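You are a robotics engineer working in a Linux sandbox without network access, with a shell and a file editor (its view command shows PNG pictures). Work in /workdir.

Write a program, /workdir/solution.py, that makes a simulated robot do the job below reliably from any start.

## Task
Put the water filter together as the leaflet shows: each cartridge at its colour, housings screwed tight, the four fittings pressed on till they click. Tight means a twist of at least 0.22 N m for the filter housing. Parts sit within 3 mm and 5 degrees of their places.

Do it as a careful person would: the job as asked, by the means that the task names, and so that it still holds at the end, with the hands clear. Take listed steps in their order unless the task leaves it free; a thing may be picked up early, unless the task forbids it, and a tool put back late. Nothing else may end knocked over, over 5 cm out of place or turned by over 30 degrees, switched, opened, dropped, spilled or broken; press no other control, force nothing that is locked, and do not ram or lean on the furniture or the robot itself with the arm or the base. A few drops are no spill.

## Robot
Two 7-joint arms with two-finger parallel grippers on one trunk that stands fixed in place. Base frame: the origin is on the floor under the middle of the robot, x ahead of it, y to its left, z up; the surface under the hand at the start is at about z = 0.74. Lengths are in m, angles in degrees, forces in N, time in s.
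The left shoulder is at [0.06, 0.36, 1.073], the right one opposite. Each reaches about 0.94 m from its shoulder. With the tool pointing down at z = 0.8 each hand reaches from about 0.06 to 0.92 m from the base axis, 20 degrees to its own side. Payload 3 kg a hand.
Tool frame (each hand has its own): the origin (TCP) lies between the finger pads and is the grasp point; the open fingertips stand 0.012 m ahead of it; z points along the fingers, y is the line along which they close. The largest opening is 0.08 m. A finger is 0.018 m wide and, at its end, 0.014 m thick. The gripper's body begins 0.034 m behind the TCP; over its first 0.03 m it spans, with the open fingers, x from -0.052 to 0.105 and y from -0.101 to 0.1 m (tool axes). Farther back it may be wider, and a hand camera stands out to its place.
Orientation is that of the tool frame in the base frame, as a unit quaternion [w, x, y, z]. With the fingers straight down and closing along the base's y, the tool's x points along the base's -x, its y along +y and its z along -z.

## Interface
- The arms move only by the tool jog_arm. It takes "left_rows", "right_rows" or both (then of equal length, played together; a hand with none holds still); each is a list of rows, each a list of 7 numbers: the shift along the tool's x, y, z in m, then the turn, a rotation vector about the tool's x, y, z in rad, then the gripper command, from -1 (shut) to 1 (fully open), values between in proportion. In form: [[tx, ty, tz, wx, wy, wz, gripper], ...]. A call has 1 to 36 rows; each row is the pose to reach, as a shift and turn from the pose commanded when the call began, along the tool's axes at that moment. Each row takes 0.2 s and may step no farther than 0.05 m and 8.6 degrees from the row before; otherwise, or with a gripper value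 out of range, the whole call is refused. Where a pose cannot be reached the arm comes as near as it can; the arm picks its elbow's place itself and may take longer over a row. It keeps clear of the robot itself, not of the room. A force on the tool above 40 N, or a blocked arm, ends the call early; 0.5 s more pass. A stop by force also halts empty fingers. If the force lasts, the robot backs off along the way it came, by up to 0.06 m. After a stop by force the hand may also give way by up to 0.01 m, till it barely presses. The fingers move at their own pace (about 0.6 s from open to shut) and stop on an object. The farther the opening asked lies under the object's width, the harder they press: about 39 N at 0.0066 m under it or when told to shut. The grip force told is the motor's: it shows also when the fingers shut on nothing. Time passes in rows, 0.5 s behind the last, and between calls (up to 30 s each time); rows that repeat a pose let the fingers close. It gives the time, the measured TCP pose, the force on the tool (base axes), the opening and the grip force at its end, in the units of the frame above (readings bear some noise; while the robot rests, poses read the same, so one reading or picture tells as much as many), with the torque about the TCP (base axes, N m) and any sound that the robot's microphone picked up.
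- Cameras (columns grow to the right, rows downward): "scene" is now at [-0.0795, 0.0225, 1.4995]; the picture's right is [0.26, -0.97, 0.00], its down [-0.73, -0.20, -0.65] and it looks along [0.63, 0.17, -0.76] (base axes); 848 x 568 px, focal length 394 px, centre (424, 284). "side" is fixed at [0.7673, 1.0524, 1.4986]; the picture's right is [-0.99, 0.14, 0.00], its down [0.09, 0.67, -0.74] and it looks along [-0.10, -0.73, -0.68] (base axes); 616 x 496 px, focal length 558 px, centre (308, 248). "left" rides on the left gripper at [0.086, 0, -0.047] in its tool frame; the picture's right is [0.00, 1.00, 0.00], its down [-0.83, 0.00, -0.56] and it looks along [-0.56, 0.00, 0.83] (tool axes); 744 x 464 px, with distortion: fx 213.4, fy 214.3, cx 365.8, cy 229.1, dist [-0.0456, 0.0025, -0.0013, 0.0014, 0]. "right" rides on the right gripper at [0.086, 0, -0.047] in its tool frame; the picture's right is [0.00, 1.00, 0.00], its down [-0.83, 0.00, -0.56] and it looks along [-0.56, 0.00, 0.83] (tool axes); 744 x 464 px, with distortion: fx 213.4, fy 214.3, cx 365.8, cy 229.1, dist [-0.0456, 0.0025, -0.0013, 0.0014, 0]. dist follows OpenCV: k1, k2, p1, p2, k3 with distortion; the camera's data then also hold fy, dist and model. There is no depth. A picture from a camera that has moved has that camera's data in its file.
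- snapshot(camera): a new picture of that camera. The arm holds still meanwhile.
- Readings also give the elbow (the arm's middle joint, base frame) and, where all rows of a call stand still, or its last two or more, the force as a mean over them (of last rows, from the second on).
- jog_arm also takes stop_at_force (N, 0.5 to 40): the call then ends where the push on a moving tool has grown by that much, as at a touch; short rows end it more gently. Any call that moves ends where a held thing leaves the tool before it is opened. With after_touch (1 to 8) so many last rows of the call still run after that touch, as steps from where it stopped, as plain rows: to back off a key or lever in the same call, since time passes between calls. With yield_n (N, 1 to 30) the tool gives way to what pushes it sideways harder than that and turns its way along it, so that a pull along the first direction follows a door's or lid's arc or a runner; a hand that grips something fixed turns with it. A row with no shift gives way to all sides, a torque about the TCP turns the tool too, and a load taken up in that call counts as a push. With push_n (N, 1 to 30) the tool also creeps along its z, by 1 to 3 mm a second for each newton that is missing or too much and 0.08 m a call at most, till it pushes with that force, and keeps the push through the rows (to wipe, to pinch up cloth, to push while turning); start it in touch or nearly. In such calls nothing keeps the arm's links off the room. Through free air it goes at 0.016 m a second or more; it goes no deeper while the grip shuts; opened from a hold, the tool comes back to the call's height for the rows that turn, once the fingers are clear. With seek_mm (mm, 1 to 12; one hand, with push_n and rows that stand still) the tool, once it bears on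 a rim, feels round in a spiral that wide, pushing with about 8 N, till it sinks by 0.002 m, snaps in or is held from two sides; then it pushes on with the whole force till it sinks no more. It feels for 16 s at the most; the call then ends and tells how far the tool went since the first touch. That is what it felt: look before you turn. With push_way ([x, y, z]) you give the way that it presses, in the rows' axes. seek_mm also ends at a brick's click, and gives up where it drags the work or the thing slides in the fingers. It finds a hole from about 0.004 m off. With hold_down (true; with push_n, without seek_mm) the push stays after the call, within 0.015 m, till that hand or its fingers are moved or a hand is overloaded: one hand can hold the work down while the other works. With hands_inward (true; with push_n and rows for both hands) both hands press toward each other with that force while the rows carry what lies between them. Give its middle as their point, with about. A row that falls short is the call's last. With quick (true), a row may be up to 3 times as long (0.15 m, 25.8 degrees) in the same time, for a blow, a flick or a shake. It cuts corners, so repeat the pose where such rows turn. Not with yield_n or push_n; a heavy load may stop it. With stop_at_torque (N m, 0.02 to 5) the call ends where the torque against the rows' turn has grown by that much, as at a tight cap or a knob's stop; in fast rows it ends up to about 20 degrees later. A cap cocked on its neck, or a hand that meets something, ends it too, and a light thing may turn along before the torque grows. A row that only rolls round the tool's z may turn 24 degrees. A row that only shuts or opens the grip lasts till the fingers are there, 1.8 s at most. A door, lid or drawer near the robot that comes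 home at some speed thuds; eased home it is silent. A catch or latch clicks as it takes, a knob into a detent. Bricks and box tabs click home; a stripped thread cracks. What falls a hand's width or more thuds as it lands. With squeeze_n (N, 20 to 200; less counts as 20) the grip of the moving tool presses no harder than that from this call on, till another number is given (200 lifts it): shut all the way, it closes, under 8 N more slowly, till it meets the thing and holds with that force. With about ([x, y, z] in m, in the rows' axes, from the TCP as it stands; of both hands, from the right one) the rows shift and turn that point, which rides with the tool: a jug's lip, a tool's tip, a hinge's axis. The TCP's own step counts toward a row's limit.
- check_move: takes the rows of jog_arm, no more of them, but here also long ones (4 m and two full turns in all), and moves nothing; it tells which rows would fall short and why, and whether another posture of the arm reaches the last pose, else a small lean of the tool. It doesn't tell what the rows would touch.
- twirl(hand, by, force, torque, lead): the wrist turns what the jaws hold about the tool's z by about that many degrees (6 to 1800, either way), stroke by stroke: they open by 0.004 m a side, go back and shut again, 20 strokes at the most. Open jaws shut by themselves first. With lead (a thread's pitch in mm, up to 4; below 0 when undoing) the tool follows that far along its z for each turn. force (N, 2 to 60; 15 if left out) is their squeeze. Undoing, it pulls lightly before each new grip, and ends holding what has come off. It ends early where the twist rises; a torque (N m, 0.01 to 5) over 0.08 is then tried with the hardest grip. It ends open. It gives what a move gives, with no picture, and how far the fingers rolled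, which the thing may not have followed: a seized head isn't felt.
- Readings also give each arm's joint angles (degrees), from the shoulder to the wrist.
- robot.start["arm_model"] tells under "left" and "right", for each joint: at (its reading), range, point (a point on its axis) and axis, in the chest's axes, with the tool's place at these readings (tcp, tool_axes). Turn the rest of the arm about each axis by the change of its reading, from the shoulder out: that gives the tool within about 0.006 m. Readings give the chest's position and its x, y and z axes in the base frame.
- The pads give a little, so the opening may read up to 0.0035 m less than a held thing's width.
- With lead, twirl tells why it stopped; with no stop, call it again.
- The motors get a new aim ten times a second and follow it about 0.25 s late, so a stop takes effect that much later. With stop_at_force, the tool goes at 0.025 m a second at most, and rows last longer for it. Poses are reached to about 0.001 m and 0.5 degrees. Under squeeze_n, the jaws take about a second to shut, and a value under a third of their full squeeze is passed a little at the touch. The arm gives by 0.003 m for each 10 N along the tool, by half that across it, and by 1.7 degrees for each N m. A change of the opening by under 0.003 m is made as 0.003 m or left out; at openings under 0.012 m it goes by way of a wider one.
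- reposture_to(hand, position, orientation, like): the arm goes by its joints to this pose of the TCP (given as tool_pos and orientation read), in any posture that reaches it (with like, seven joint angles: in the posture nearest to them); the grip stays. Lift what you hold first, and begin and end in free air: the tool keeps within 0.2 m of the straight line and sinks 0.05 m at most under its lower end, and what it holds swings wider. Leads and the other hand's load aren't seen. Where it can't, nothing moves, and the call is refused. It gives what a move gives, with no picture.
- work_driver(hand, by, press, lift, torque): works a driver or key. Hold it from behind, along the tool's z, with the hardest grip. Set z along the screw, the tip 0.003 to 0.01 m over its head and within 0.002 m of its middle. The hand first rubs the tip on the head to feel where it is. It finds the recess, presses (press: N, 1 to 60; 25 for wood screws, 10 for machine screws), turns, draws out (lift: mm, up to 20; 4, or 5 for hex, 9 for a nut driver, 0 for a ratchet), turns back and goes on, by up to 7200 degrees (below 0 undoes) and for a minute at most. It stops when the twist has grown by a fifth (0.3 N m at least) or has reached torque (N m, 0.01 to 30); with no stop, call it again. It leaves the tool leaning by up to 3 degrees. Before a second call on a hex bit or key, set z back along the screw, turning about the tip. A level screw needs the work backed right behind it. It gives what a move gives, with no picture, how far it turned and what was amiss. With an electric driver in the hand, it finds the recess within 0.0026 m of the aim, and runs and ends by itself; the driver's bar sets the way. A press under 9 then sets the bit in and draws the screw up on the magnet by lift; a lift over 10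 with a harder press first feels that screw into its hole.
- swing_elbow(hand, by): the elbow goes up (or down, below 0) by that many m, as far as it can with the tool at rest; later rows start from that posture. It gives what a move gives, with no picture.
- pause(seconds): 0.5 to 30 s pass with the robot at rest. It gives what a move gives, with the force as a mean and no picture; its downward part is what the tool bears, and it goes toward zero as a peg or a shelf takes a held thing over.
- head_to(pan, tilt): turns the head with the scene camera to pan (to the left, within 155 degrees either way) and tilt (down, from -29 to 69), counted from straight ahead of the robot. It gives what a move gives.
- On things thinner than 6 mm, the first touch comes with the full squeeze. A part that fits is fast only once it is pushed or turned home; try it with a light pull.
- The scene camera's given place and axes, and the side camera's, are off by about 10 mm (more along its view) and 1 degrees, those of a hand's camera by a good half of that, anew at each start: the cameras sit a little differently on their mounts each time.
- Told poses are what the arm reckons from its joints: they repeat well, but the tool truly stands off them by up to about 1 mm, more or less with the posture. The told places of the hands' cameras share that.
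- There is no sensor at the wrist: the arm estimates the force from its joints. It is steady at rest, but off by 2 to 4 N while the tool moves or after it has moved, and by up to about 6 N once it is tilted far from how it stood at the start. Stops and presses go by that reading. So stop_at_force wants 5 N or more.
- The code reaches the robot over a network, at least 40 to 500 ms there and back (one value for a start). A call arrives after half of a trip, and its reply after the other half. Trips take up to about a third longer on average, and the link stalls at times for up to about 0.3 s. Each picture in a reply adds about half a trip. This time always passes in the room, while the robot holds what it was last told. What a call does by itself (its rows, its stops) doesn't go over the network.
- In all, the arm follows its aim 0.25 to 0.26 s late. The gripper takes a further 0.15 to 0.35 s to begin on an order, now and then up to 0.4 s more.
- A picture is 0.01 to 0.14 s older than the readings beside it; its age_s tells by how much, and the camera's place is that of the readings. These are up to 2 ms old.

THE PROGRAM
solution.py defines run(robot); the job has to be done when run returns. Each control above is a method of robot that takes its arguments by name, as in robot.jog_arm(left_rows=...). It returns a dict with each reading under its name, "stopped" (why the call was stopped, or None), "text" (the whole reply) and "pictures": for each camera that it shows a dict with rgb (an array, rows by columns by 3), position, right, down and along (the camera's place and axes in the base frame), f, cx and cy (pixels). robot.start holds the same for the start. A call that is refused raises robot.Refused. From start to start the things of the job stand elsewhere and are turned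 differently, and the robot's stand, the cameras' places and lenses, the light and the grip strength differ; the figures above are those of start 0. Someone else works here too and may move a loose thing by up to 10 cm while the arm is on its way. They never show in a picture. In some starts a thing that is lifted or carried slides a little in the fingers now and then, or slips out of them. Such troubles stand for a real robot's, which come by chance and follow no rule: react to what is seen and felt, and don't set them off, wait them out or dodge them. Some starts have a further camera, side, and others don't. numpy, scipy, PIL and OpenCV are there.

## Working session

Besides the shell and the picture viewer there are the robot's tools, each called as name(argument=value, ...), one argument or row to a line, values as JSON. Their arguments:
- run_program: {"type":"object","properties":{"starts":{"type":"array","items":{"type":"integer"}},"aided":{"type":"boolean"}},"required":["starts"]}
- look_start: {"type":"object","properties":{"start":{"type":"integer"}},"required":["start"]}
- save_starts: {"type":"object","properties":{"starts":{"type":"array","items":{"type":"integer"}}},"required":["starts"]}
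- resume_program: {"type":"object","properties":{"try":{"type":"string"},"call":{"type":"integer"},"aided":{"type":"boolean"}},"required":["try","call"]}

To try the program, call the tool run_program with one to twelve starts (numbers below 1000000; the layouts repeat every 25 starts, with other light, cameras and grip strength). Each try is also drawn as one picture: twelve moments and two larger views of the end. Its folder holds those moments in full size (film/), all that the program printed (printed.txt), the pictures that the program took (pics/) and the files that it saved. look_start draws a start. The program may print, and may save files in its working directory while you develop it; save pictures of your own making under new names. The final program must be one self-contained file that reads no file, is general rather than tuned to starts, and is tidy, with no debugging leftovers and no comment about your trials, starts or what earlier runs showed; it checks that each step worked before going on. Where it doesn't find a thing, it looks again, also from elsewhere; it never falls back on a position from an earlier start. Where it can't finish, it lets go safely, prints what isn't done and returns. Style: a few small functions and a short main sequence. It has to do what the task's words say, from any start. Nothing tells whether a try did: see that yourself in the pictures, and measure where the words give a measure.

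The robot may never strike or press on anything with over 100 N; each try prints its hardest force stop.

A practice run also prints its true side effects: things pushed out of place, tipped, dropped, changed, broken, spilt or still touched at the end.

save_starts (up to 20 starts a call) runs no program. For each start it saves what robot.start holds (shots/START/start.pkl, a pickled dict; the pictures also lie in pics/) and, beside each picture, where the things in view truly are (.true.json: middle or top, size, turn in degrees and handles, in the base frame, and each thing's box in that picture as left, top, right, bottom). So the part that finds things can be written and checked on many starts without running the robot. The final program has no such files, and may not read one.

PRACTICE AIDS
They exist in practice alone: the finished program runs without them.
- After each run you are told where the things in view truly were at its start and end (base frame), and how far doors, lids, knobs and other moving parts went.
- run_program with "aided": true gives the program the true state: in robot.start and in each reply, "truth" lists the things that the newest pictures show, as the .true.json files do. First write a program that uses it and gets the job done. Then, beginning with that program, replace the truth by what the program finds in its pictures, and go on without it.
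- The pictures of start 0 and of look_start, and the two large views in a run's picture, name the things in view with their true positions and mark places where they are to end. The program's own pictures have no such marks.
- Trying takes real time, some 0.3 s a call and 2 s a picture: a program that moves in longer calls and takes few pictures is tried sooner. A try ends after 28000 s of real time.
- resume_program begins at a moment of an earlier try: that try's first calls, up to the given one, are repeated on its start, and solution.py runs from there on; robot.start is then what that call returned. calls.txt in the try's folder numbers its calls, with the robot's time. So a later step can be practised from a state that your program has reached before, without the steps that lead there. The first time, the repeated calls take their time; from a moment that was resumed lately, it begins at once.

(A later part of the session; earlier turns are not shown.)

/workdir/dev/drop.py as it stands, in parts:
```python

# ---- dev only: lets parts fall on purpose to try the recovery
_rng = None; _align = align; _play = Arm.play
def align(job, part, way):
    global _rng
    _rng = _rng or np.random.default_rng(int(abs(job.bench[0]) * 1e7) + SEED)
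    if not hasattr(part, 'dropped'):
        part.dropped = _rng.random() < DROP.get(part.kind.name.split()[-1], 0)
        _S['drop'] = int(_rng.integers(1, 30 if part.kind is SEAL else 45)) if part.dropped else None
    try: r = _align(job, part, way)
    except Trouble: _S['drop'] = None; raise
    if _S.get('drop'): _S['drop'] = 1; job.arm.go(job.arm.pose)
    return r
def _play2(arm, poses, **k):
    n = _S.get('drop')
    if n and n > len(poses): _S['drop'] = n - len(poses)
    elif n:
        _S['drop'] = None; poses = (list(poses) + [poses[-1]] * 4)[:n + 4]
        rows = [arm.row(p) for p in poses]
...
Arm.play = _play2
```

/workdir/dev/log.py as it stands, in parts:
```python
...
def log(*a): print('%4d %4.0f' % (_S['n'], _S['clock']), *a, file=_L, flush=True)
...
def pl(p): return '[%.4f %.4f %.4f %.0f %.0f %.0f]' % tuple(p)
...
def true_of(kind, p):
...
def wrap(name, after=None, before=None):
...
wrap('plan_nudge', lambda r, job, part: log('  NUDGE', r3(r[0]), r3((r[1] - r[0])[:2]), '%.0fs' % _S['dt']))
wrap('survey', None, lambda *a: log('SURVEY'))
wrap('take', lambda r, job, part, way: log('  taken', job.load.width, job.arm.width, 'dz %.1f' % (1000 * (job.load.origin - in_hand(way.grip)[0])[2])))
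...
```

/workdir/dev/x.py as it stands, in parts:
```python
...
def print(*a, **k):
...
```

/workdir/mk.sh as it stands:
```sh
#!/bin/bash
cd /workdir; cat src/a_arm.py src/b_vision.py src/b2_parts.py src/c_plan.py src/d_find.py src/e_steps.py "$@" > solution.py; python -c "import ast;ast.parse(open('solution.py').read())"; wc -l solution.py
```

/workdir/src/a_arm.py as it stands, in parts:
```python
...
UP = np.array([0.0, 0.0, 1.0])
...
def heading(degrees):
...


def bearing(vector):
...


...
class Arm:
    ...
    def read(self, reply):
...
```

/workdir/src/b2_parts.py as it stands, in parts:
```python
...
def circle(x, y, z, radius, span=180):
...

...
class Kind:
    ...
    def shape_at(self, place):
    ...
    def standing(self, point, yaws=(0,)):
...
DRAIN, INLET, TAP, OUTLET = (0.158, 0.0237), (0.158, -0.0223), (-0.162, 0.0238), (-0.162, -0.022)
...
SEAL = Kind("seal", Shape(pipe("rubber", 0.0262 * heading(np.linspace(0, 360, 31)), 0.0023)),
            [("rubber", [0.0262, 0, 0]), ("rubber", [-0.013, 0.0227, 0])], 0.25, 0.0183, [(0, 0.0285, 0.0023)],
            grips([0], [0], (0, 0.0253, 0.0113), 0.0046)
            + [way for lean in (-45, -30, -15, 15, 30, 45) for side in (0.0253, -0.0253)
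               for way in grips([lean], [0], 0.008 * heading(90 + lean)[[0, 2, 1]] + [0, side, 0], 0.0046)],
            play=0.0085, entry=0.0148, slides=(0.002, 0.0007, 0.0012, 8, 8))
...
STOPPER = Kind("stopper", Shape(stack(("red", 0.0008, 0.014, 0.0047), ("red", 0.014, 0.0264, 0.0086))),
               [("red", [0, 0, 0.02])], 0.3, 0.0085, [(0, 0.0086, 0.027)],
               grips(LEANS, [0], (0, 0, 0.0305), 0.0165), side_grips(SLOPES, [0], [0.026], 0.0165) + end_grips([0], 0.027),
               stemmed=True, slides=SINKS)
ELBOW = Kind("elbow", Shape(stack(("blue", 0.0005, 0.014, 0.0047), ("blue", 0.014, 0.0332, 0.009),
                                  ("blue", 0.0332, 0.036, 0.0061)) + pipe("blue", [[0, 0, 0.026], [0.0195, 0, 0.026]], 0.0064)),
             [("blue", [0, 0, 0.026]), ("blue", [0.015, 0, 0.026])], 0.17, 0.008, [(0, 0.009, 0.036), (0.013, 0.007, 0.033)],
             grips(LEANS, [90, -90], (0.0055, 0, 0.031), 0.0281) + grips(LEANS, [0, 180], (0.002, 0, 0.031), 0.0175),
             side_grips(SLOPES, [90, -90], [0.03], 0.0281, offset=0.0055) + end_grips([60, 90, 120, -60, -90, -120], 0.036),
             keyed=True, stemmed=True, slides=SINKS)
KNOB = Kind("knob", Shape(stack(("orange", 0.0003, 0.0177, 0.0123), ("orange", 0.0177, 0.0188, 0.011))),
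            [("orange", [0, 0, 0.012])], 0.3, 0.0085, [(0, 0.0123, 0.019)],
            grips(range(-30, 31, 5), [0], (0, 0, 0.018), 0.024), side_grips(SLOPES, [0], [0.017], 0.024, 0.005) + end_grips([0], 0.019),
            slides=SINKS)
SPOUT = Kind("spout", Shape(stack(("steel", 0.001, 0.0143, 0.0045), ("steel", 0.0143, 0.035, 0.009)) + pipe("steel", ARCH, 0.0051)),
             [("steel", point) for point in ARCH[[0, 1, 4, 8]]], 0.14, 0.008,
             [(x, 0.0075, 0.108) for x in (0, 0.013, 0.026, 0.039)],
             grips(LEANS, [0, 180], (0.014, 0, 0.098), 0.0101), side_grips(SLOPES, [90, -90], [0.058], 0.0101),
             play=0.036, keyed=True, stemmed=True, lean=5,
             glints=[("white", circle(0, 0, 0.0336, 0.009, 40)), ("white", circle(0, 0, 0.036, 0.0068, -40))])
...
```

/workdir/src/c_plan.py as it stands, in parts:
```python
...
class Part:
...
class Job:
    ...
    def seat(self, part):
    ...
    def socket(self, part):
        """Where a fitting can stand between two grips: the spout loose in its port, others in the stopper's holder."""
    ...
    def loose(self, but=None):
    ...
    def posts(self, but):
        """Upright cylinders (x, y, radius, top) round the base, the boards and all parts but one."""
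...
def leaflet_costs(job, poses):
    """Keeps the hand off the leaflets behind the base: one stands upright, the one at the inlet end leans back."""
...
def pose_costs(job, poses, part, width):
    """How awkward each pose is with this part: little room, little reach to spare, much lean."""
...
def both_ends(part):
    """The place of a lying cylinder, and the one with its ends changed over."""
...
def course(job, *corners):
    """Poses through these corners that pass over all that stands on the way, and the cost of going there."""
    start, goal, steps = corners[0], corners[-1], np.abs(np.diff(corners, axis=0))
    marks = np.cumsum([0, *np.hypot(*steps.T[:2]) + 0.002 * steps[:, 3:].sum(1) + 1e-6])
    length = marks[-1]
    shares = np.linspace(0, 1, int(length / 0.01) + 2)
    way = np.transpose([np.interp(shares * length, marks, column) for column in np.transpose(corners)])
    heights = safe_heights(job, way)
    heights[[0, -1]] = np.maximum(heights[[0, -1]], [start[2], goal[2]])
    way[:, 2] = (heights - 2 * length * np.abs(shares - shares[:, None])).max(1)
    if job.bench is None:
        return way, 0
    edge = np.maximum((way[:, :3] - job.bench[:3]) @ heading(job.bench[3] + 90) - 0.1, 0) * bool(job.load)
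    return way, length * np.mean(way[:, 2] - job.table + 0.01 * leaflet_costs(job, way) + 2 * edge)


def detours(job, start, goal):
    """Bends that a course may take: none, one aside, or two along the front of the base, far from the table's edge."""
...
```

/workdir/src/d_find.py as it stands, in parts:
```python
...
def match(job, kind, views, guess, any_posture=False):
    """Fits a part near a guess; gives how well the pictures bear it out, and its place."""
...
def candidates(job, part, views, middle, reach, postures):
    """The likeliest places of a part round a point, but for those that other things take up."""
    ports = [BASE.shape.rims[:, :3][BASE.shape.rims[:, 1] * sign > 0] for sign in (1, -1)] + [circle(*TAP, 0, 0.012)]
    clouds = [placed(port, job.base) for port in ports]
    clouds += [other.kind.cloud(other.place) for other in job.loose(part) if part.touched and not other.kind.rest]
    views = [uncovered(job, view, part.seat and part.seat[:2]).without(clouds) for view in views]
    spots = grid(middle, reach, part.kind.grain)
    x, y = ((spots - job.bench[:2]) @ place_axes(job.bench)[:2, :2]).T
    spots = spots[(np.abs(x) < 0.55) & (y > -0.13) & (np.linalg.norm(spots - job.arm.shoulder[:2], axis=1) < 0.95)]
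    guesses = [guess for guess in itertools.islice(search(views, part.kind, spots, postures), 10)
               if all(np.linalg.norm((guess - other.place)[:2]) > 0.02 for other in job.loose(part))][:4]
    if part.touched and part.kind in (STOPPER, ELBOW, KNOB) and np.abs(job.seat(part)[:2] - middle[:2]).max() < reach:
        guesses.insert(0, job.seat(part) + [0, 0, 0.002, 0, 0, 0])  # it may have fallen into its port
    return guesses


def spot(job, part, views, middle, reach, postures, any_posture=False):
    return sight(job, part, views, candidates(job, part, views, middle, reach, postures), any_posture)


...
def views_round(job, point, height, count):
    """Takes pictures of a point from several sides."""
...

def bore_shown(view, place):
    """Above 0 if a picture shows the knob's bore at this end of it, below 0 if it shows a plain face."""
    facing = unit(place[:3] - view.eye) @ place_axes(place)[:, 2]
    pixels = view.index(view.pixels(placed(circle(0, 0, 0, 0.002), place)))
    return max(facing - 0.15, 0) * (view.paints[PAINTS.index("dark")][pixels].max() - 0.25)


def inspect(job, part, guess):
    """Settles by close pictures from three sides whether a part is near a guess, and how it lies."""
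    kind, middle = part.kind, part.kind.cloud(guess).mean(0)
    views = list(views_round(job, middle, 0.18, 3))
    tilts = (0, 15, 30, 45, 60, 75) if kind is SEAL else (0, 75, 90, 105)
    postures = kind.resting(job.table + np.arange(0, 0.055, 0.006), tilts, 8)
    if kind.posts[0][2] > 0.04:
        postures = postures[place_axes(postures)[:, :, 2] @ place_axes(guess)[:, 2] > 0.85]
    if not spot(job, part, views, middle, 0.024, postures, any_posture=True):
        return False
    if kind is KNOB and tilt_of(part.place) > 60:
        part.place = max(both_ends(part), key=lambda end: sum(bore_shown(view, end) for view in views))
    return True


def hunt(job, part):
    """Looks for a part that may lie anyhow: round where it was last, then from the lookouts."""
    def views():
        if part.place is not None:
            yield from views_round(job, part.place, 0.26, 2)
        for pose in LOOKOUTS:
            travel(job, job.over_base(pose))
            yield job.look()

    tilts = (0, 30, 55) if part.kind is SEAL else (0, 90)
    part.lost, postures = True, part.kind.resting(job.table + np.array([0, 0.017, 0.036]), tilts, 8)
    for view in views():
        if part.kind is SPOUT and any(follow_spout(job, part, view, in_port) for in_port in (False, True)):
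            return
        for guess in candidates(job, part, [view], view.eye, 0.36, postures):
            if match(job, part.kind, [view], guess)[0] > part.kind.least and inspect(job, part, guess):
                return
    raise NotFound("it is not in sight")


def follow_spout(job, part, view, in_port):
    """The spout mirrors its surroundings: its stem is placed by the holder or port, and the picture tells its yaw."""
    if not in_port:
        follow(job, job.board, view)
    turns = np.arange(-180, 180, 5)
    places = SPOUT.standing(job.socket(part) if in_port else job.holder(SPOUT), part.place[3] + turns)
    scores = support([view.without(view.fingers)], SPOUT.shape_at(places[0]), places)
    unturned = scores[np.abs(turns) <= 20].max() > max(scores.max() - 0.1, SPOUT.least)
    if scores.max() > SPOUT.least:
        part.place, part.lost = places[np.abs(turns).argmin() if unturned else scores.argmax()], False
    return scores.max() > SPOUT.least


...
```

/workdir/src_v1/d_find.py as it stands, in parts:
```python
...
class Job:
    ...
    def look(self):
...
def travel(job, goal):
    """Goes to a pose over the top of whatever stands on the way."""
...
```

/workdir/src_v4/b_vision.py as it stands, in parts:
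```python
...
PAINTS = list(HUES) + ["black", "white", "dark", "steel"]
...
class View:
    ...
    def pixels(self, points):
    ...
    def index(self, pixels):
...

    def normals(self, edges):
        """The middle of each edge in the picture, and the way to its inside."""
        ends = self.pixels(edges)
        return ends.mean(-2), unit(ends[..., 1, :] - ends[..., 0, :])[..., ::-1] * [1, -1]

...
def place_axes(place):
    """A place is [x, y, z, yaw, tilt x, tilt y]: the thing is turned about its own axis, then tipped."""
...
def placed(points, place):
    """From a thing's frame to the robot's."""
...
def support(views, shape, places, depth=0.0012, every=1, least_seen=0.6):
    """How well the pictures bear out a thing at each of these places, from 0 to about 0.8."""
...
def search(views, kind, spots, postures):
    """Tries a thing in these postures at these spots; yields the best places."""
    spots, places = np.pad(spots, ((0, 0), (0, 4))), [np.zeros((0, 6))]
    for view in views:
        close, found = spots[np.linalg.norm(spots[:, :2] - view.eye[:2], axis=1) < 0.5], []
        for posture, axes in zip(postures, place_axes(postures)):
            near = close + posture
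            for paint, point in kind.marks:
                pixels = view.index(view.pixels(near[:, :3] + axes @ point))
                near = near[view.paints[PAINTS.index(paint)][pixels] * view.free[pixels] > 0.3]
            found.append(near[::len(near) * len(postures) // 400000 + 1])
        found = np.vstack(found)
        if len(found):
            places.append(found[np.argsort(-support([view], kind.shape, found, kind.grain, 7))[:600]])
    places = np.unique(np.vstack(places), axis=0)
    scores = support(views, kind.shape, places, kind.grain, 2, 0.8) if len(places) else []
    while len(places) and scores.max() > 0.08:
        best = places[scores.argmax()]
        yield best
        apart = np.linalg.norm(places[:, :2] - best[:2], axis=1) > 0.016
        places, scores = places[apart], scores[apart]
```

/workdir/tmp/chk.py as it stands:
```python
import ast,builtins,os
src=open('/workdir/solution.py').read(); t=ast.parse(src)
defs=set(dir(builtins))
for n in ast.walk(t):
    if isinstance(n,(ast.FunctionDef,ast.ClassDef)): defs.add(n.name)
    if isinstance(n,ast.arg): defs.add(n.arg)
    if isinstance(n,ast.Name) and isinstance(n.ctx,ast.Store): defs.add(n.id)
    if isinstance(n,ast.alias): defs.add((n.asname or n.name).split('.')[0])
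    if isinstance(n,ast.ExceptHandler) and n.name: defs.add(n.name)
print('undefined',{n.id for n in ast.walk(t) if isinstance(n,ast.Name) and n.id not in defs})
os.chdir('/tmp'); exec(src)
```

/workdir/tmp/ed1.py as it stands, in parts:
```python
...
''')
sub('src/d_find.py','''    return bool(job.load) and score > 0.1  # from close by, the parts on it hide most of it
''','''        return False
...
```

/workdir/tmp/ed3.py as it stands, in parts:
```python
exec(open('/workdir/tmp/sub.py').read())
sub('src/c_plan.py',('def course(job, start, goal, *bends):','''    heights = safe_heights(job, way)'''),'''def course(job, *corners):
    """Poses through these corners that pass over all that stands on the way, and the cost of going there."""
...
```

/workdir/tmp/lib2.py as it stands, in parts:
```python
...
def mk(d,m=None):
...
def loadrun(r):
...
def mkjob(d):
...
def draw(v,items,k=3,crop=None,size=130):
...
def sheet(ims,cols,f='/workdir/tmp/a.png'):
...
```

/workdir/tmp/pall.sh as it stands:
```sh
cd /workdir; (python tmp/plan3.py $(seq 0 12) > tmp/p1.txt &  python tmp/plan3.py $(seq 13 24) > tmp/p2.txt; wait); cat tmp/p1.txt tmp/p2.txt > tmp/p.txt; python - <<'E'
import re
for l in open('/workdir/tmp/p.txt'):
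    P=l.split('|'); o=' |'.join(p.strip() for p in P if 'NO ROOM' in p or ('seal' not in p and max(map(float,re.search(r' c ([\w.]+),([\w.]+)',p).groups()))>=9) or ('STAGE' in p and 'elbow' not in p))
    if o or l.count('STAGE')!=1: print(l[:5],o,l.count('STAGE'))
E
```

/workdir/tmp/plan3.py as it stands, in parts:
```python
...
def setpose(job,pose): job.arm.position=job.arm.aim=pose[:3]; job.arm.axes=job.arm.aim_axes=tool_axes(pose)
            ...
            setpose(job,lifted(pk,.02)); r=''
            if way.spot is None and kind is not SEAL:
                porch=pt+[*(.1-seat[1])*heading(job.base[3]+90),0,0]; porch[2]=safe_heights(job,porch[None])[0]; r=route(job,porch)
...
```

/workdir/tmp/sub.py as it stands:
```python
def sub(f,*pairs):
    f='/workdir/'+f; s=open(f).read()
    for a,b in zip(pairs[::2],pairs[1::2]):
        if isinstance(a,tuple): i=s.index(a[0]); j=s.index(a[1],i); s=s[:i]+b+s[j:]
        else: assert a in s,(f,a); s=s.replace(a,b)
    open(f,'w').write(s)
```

View /workdir/tmp/crs_new.png

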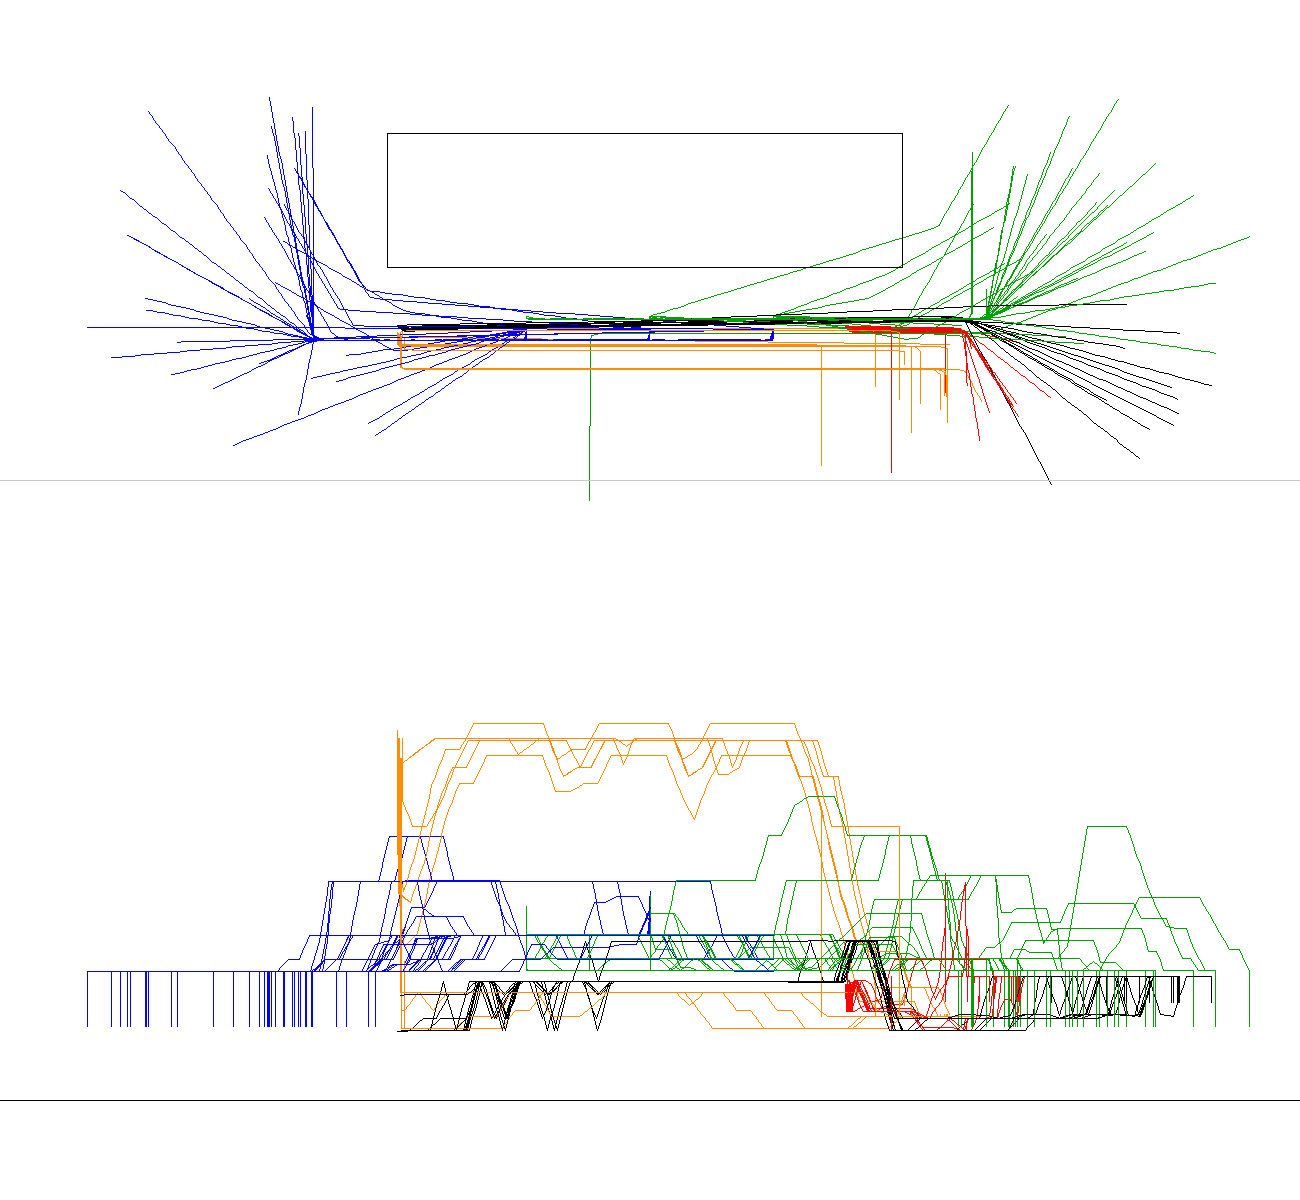

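```bash
cd /workdir && cat > tmp/ed4.py <<'E'
exec(open('/workdir/tmp/sub.py').read())
sub('src/c_plan.py','heading(job.bench[3] + 90) - 0.1, 0) * bool(job.load)','heading(job.bench[3] + 90) - 0.09, 0) * bool(job.load)',
'np.mean(way[:, 2] - job.table + 0.01 * leaflet_costs(job, way) + 2 * edge)','np.mean((way[:, 2] - job.table) ** 2 + 3 * edge ** 2 + 0.0015 * leaflet_costs(job, way))')
E
python tmp/ed4.py; (python tmp/crs.py new 0 1 2 3 4 5 6 7 8 9 10 11 > tmp/c2.txt & 
cat > tmp/t1.py <<'E'
exec(open('/workdir/tmp/lib2.py').read())
# knob ends
D=loadrun('050_start82')
for ns in ((943,946,950),(977,980,984),(1066,1069,1073),(1109,1112,1116)):
    V=[mk(D[n]) for n in ns]; nxt=min(k for k in D if k>ns[-1]); p=Part(KNOB,D[nxt]['place'])
    print(ns,p.place,[np.round([bore_shown(v,e) for v in V],3) for e in both_ends(p)])
# own port: filled and empty
for r,k in (('050_start78',STOPPER),('050_start81',STOPPER),('050_start81',KNOB),('050_start75',KNOB),('050_start86',STOPPER),('050_start82',ELBOW),('050_start82',KNOB),('050_start81',ELBOW)):
    D=loadrun(r); out=[]
    for n,d in D.items():
        if d['part']==k.name and d['load'] is None and d['tool'][0][2]>.91:
            job=mkjob(d); part=[q for q in job.parts if q.kind is k][0]; t=[t for t in d['truth'] if k.name in t['name']]
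            if part.lost and part.touched and np.abs(job.seat(part)[:2]-d['position'][:2]).max()<.36:
                inp=bool(t) and np.linalg.norm(t[0]['centre'][:2]-job.seat(part)[:2])<.008
                out.append('%s%.2f'%('*'*inp,match(job,k,[mk(d)],job.seat(part)+[0,0,.002,0,0,0])[0]))
        if len(out)>22: break
    print(r,k.name,' '.join(out))
E
python tmp/t1.py; wait); cat tmp/c2.txt
```

```text
(943, 946, 950) [  0.3402   0.0975   0.7522 136.     -72.506  -53.3187] [array([-0., -0.,  0.], dtype=float32), array([-0.007,  0.073, -0.   ])]
(977, 980, 984) [  0.6273   0.4122   0.768   88.     -89.965    2.5087] [array([-0.,  0., -0.], dtype=float32), array([-0.025, -0.   ,  0.074])]
(1066, 1069, 1073) [  0.6265   0.4122   0.768   88.     -89.9868   1.5396] [array([-0.,  0., -0.], dtype=float32), array([ 0.002, -0.   ,  0.134])]
(1109, 1112, 1116) [  0.6277   0.4111   0.768   88.     -89.9675   2.4178] [array([-0.,  0., -0.], dtype=float32), array([-0.013, -0.   ,  0.06 ])]
cartridge y mean,max z mean,max len [0.0699 0.0902 0.0478 0.0589 0.4881] [0.0935 0.2145 0.0649 0.0911 0.815 ]
housing y mean,max z mean,max len [0.0908 0.1082 0.0481 0.0586 0.4392] [0.1375 0.1598 0.0513 0.073  0.62  ]
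stopper y mean,max z mean,max len [0.1068 0.1193 0.0349 0.048  0.2933] [0.1267 0.1609 0.0431 0.0756 0.36  ]
knob y mean,max z mean,max len [0.1257 0.1279 0.0516 0.1122 0.6238] [0.1346 0.1366 0.0677 0.1232 0.7   ]
spout y mean,max z mean,max len [0.0975 0.0968 0.034  0.0509 0.7067] [0.1028 0.104  0.0366 0.0529 0.755 ]Traceback (most recent call last):
  File "/workdir/tmp/t1.py", line 15, in <module>
    out.append('%s%.2f'%('*'*inp,match(job,k,[mk(d)],job.seat(part)+[0,0,.002,0,0,0])[0]))
                         ~~~^~~~
TypeError: can't multiply sequence by non-int of type 'numpy.bool'
```

```bash
cd /workdir && cat > tmp/ed5.py <<'E'
exec(open('/workdir/tmp/sub.py').read())
sub('src/d_find.py',('def bore_shown(view, place):','def inspect(job, part, guess):'),'''def bore_shown(job, end):
    """Looks at one end of the lying knob: above 0 if it has the dark bore, below 0 if it is plain."""
    way = place_axes(end)[:, 2]
    pose = np.r_[(end[:3] - 0.06 * way)[:2], job.table + 0.17, bearing(way), 0]
    if pose_costs(job, pose[None], None, job.arm.width)[0] > 20:
        return 0
    travel(job, pose)
    view = job.look()
    return view.paints[PAINTS.index("dark")][view.index(view.pixels(placed(circle(0, 0, 0, 0.002), end)))].max() - 0.3


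''','key=lambda end: sum(bore_shown(view, end) for view in views))','key=lambda end: bore_shown(job, end))')
sub('dev/log.py',"wrap('survey',","wrap('bore_shown', lambda r, job, end: log('  bore %.2f' % r))\nwrap('survey',")
E
python tmp/ed5.py; sed -i "s/'\*'\*inp/'*'*int(inp)/; /^# knob ends/,/^# own port/d" tmp/t1.py; time python tmp/t1.py
```

```text
050_start78 stopper *0.59 *0.68 *0.65 *0.62 *0.60 *0.48 *0.61 *0.57 *0.50 *0.51 *0.65 *0.60 *0.66 *0.60 *0.49 *0.50 *0.67 *0.46 *0.00 *0.00 *0.66 *0.64 *0.62
050_start81 stopper *0.64 *0.71 *0.64 *0.43 *0.46 *0.34 *0.62 *0.58 *0.49 *0.60 *0.68 *0.51 *0.56 *0.73 *0.50 *0.23 *0.51 *0.61 *0.55 *0.59 *0.43 *0.00 *0.17
050_start81 knob *0.29 *0.39 *0.31 *0.32 *0.32 *0.39 *0.36 *0.31 *0.26 *0.31 *0.40 *0.43 *0.31 *0.29 *0.39 *0.32 *0.36 *0.35 *0.30 0.10 0.09 0.08 0.10
050_start75 knob *0.28 *0.26 *0.45 *0.32 *0.42 *0.35 *0.33 *0.25 *0.32 *0.28 *0.33 *0.27 *0.41 *0.25 0.06 0.07 0.07 0.00
050_start86 stopper 0.28 0.18 0.32 0.28 0.45 -0.08 -0.05 -0.10 -0.07 -0.06 -0.03 -0.00 0.07 0.02 0.02 0.28 0.15 0.34 0.37 0.53 0.26 0.27 0.67
050_start82 elbow 0.20 0.22 0.00 0.13 0.05 0.21 0.12 0.09 0.17 0.07 0.22 0.14 0.03 0.10 0.12 0.34 0.14 0.04 0.19 0.12 0.02 0.05 0.22
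050_start82 knob 0.11 0.08 0.05 0.08 0.00 0.08 0.10 0.00 0.08 0.10 0.07 0.08 0.00 0.06 0.11 0.07 0.07 0.00 0.08 0.10 0.09 0.08 0.00
050_start81 elbow 0.22 0.15 0.07 -0.00 0.13 0.24 0.22 0.14 0.04 0.15 0.20 0.13 0.02 0.06 0.19 0.17 0.04 0.00 0.11 0.00 0.23 0.00
real	0m22.758s
user	0m21.536s
sys	0m0.881s
```

```bash
cd /workdir && cat > tmp/t2.py <<'E'
exec(open('/workdir/tmp/lib2.py').read())
ims=[]
for r,k,ns in (('050_start81',KNOB,(989,992,995,998,1001)),('050_start78',STOPPER,(760,763,766,770,773)),('050_start86',STOPPER,(672,675,678,680,682))):
    D=loadrun(r)
    for n in ns:
        d=D[min(D,key=lambda q:abs(q-n))]; job=mkjob(d); part=[q for q in job.parts if q.kind is k][0]; v=mk(d); s,p=match(job,k,[v],job.seat(part)+[0,0,.002,0,0,0])
        hole=job.seat(part)[:3]+.0128*UP
        print(r,d['n'],round(s,2),(p-job.seat(part))[:3],v.paints[PAINTS.index('dark')][v.index(v.pixels(hole))]); ims.append(draw(v,[(k.shape_at(p),p)],5,hole,50))
sheet(ims,5)
E
python tmp/t2.py
```

```text
050_start81 989 0.29 [-0.0004  0.0003  0.002 ] 0.0
050_start81 992 0.39 [-0.0003  0.0008  0.002 ] 0.0
050_start81 994 0.31 [-0.0003  0.0015  0.002 ] 0.0
050_start81 997 0.32 [0.0011 0.0009 0.002 ] 0.0
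050_start81 1001 0.32 [-0.0009  0.0001  0.002 ] 0.0
050_start78 759 0.68 [-0.0018  0.0004  0.002 ] 0.0
050_start78 762 0.65 [-0.0013 -0.001   0.002 ] 0.0
050_start78 765 0.62 [-0.0028  0.0007  0.002 ] 0.032963395
050_start78 771 0.48 [-0.0013 -0.0011  0.002 ] 0.0
050_start78 771 0.48 [-0.0013 -0.0011  0.002 ] 0.0
050_start86 672 0.18 [-0.0018  0.0011  0.002 ] 0.7059412
050_start86 675 0.32 [-0.0032  0.0031  0.002 ] 0.8731713
050_start86 678 0.28 [0.0005 0.0034 0.002 ] 0.9978931
050_start86 678 0.28 [0.0005 0.0034 0.002 ] 0.9978931
050_start86 682 0.45 [-0.006  -0.0007  0.002 ] 1.0
```

View /workdir/tmp/a.png

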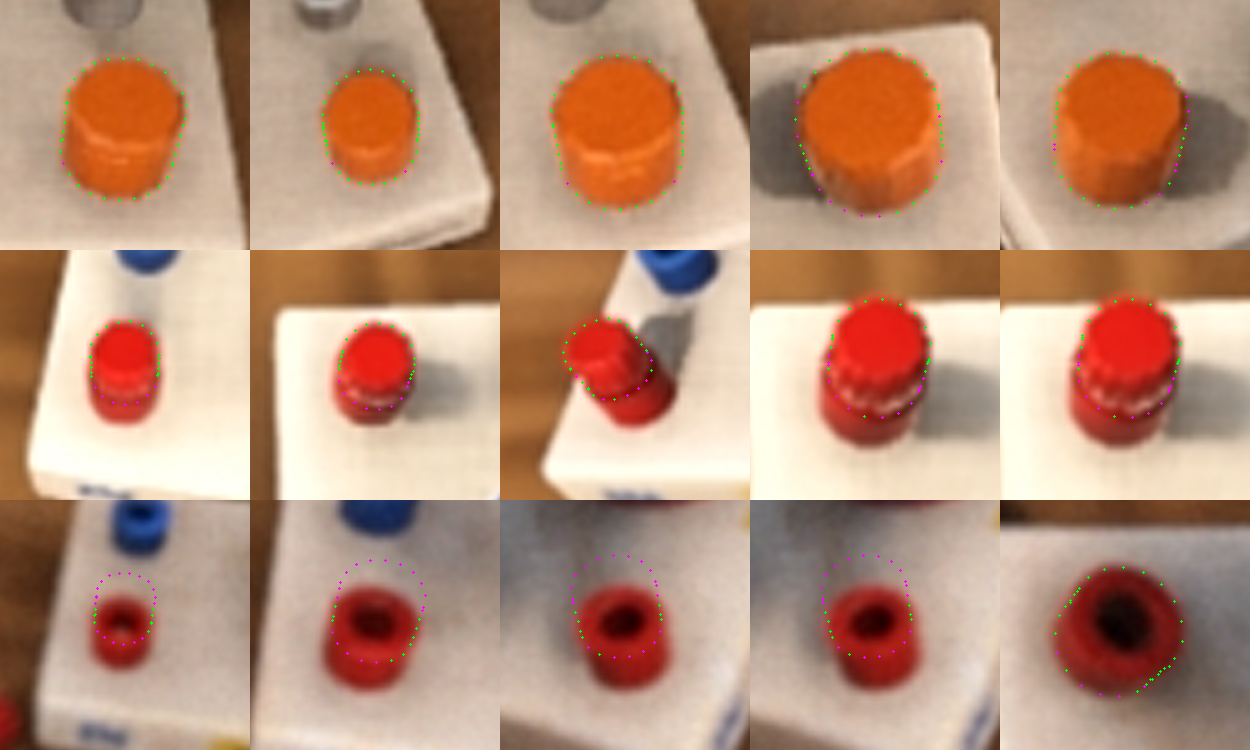

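```bash
cd /workdir && cat > tmp/ed6.py <<'E'
exec(open('/workdir/tmp/sub.py').read())
sub('src/b_vision.py','''    def normals(self, edges):''','''    def shows(self, paint, points):
        """How likely it is that these points have a paint."""
        pixels = self.index(self.pixels(points))
        return self.paints[PAINTS.index(paint)][pixels] * self.free[pixels]

    def normals(self, edges):''','''                pixels = view.index(view.pixels(near[:, :3] + axes @ point))
                near = near[view.paints[PAINTS.index(paint)][pixels] * view.free[pixels] > 0.3]
''','''                near = near[view.shows(paint, near[:, :3] + axes @ point) > 0.3]
''')
sub('src/d_find.py','''    view = job.look()
    return view.paints[PAINTS.index("dark")][view.index(view.pixels(placed(circle(0, 0, 0, 0.002), end)))].max() - 0.3
''','''    return job.look().shows("dark", placed(circle(0, 0, 0, 0.002), end)).max() - 0.3
''',('''    guesses = [guess for guess in itertools.islice''','''def spot(job'''),'''    return [guess for guess in itertools.islice(search(views, part.kind, spots, postures), 10)
            if all(np.linalg.norm((guess - other.place)[:2]) > 0.02 for other in job.loose(part))][:4]


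''','''def hunt(job, part):''','''def in_port(job, part, view):
    """Whether a small fitting has fallen into its own port: its colour then shows where its head belongs."""
    def shown(view):
        return np.mean(view.shows(paint, head) - view.shows("dark", head)) > 0.5

    (paint, point), seat = part.kind.marks[0], job.seat(part)
    head = placed(point + circle(0, 0, 0.003, 0.004), seat)
    views = list(views_round(job, seat, 0.18, 3)) if shown(view) else []
    if sum(map(shown, views)) < 2:
        return False
    places = part.kind.standing(seat + [0, 0, 0.001, 0, 0, 0], range(0, 360, 5))
    part.place, part.lost = places[support(views, part.kind.shape_at(seat), places).argmax()], False
    return True


def hunt(job, part):''','''        if part.kind is SPOUT and any(follow_spout(job, part, view, in_port) for in_port in (False, True)):
            return
''','''        if part.kind is SPOUT and any(follow_spout(job, part, view, at_outlet) for at_outlet in (False, True)):
            return
        if part.kind in (STOPPER, ELBOW, KNOB) and part.seat and in_port(job, part, view):
            return
''','def follow_spout(job, part, view, in_port):','def follow_spout(job, part, view, at_outlet):','    if not in_port:\n','    if not at_outlet:\n','job.socket(part) if in_port else','job.socket(part) if at_outlet else')
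sub('dev/log.py',"wrap('survey',","wrap('in_port', lambda r, job, part, v: r and log('  IN PORT', pl(part.place), true_of(part.kind, part.place)))\nwrap('survey',")
E
python tmp/ed6.py; cat > tmp/t1.py <<'E'
exec(open('/workdir/tmp/lib2.py').read())
R={}
for r in ['050_start%d'%k for k in (75,77,78,81,82,83,84,86)]:
    D=loadrun(r)
    for n,d in list(D.items())[::2]:
        if d['bench'] is None or d['load'] is not None or d['tool'][0][2]<.91 or d['part'] not in('stopper','elbow','knob','spout'): continue
        job=mkjob(d); v=None
        for k,st in ((STOPPER,[*DRAIN,0,0]),(ELBOW,[*INLET,0,90]),(KNOB,[*TAP,0,0])):
            seat=job.seat(Part(k,seat=st)); t=[t for t in d['truth'] if k.name in t['name']]
            if np.linalg.norm(seat[:2]-d['tool'][0][:2])>.15: continue
            v=v or mk(d); inp=bool(t) and np.linalg.norm(t[0]['centre'][:2]-seat[:2])<.008
            paint,point=k.marks[0]; head=placed(point+circle(0,0,.003,.004),seat)
            R.setdefault((k.name,bool(inp)),[]).append(np.mean(v.shows(paint,head)-v.shows('dark',head)))
for k,x in sorted(R.items()): print(k,len(x),np.percentile(x,[0,10,25,50,75,90,100]).round(2),np.mean(np.array(x)>.5).round(2))
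E
time python tmp/t1.py
```

```text
('elbow', False) 76 [-0.78 -0.53 -0.34 -0.17  0.09  0.22  0.43] 0.0
('elbow', True) 36 [0.46 0.56 0.75 0.83 0.89 0.92 0.99] 0.94
('knob', False) 27 [-0.18 -0.    0.03  0.05  0.09  0.24  0.66] 0.07
('knob', True) 26 [0.41 0.81 0.94 0.96 0.97 0.99 1.  ] 0.96
('stopper', False) 34 [-0.21 -0.    0.09  0.17  0.31  0.34  0.48] 0.0
('stopper', True) 106 [0.   0.83 0.93 0.96 0.97 0.99 1.  ] 0.92
real	0m22.326s
user	0m21.540s
sys	0m0.449s
```

```bash
cd /workdir && sed -i "s/^DROP = .*/DROP = {'housing': .06, 'stopper': .25, 'elbow': .2, 'knob': .35, 'spout': .7}/; s/> 750/> 560/" dev/x.py && ./mk.sh dev/log.py dev/drop.py dev/x.py && python tmp/chk.py; python - <<'E'
import re
s=open('/workdir/tmp/plan3.py').read(); print(s[s.index("if way.spot is None and kind is not SEAL"):])
E
```

```text
1745 solution.py
undefined set()
if way.spot is None and kind is not SEAL:
                porch=pt+[*(.1-seat[1])*heading(job.base[3]+90),0,0]; porch[2]=safe_heights(job,porch[None])[0]; r=route(job,porch)
            r+=' '+route(job,lifted(pt,kind.entry+.014))
            out.append('%s p%.0f az %.0f>%.0f c %.0f,%.0f %s%s'%(kind.name[:6],pk[4],wrapped(pk[3]-job.base[3]),wrapped(pt[3]-job.base[3]),*c,r,'' if way.spot is None else ' STAGE')); job.load=None
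            if way.spot is None: break
            part.place=kind.spun(way.put(job,part),0)
        part.fitted=True
        if kind is HOUSING and not seat[0]: job.base=job.base+[*.026*heading(bearing(job.arm.shoulder-job.base[:3])),0,0,0]
    print('==',s,'%.0fs'%(time.time()-t0),' | '.join(out[int(os.environ.get('F',0)):]),flush=True)
```

```bash
cd /workdir && cp tmp/p.txt tmp/p_old.txt; python - <<'E'
s=open('/workdir/tmp/plan3.py').read()
i=s.index("    det=["); j=s.index("    low=(")
s=s[:i]+"    way,_=min((course(job,start,*b,goal) for b in detours(job,start,goal)),key=lambda p:p[1]); setpose(job,goal)\n"+s[j:]
s=s.replace("(.1-seat[1])","(.064+kind.posts[0][1]-seat[1])")
open('/workdir/tmp/plan3.py','w').write(s)
E
time bash tmp/pall.sh | cut -c1-260
```

```text
== 4  black  p50 az -36>-116 c 9,2  0.05/0.07 STAGE 2
== 7  elbow p20 az 52>-180 c 2,9 0.03/0.05 0.07/0.08 1
== 8   2
== 14 green  p45 az -43>-123 c 9,2 0.05/0.06 0.08/0.08 |black  p45 az -33>-143 c 11,8 0.05/0.07 0.08/0.08 1
== 16 black  p50 az -35>-145 c 4,9 0.05/0.07 0.08/0.08 1
== 23 elbow p20 az 48>-180 c 2,9 0.03/0.05 0.07/0.08 1
real	7m21.252s
user	13m41.074s
sys	0m0.213s
```

```bash
cd /workdir && ./mk.sh dev/log.py dev/drop.py dev/x.py && python tmp/chk.py && ls runs | tail -2
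```

```text
1745 solution.py
undefined set()
050_start85
050_start86
```

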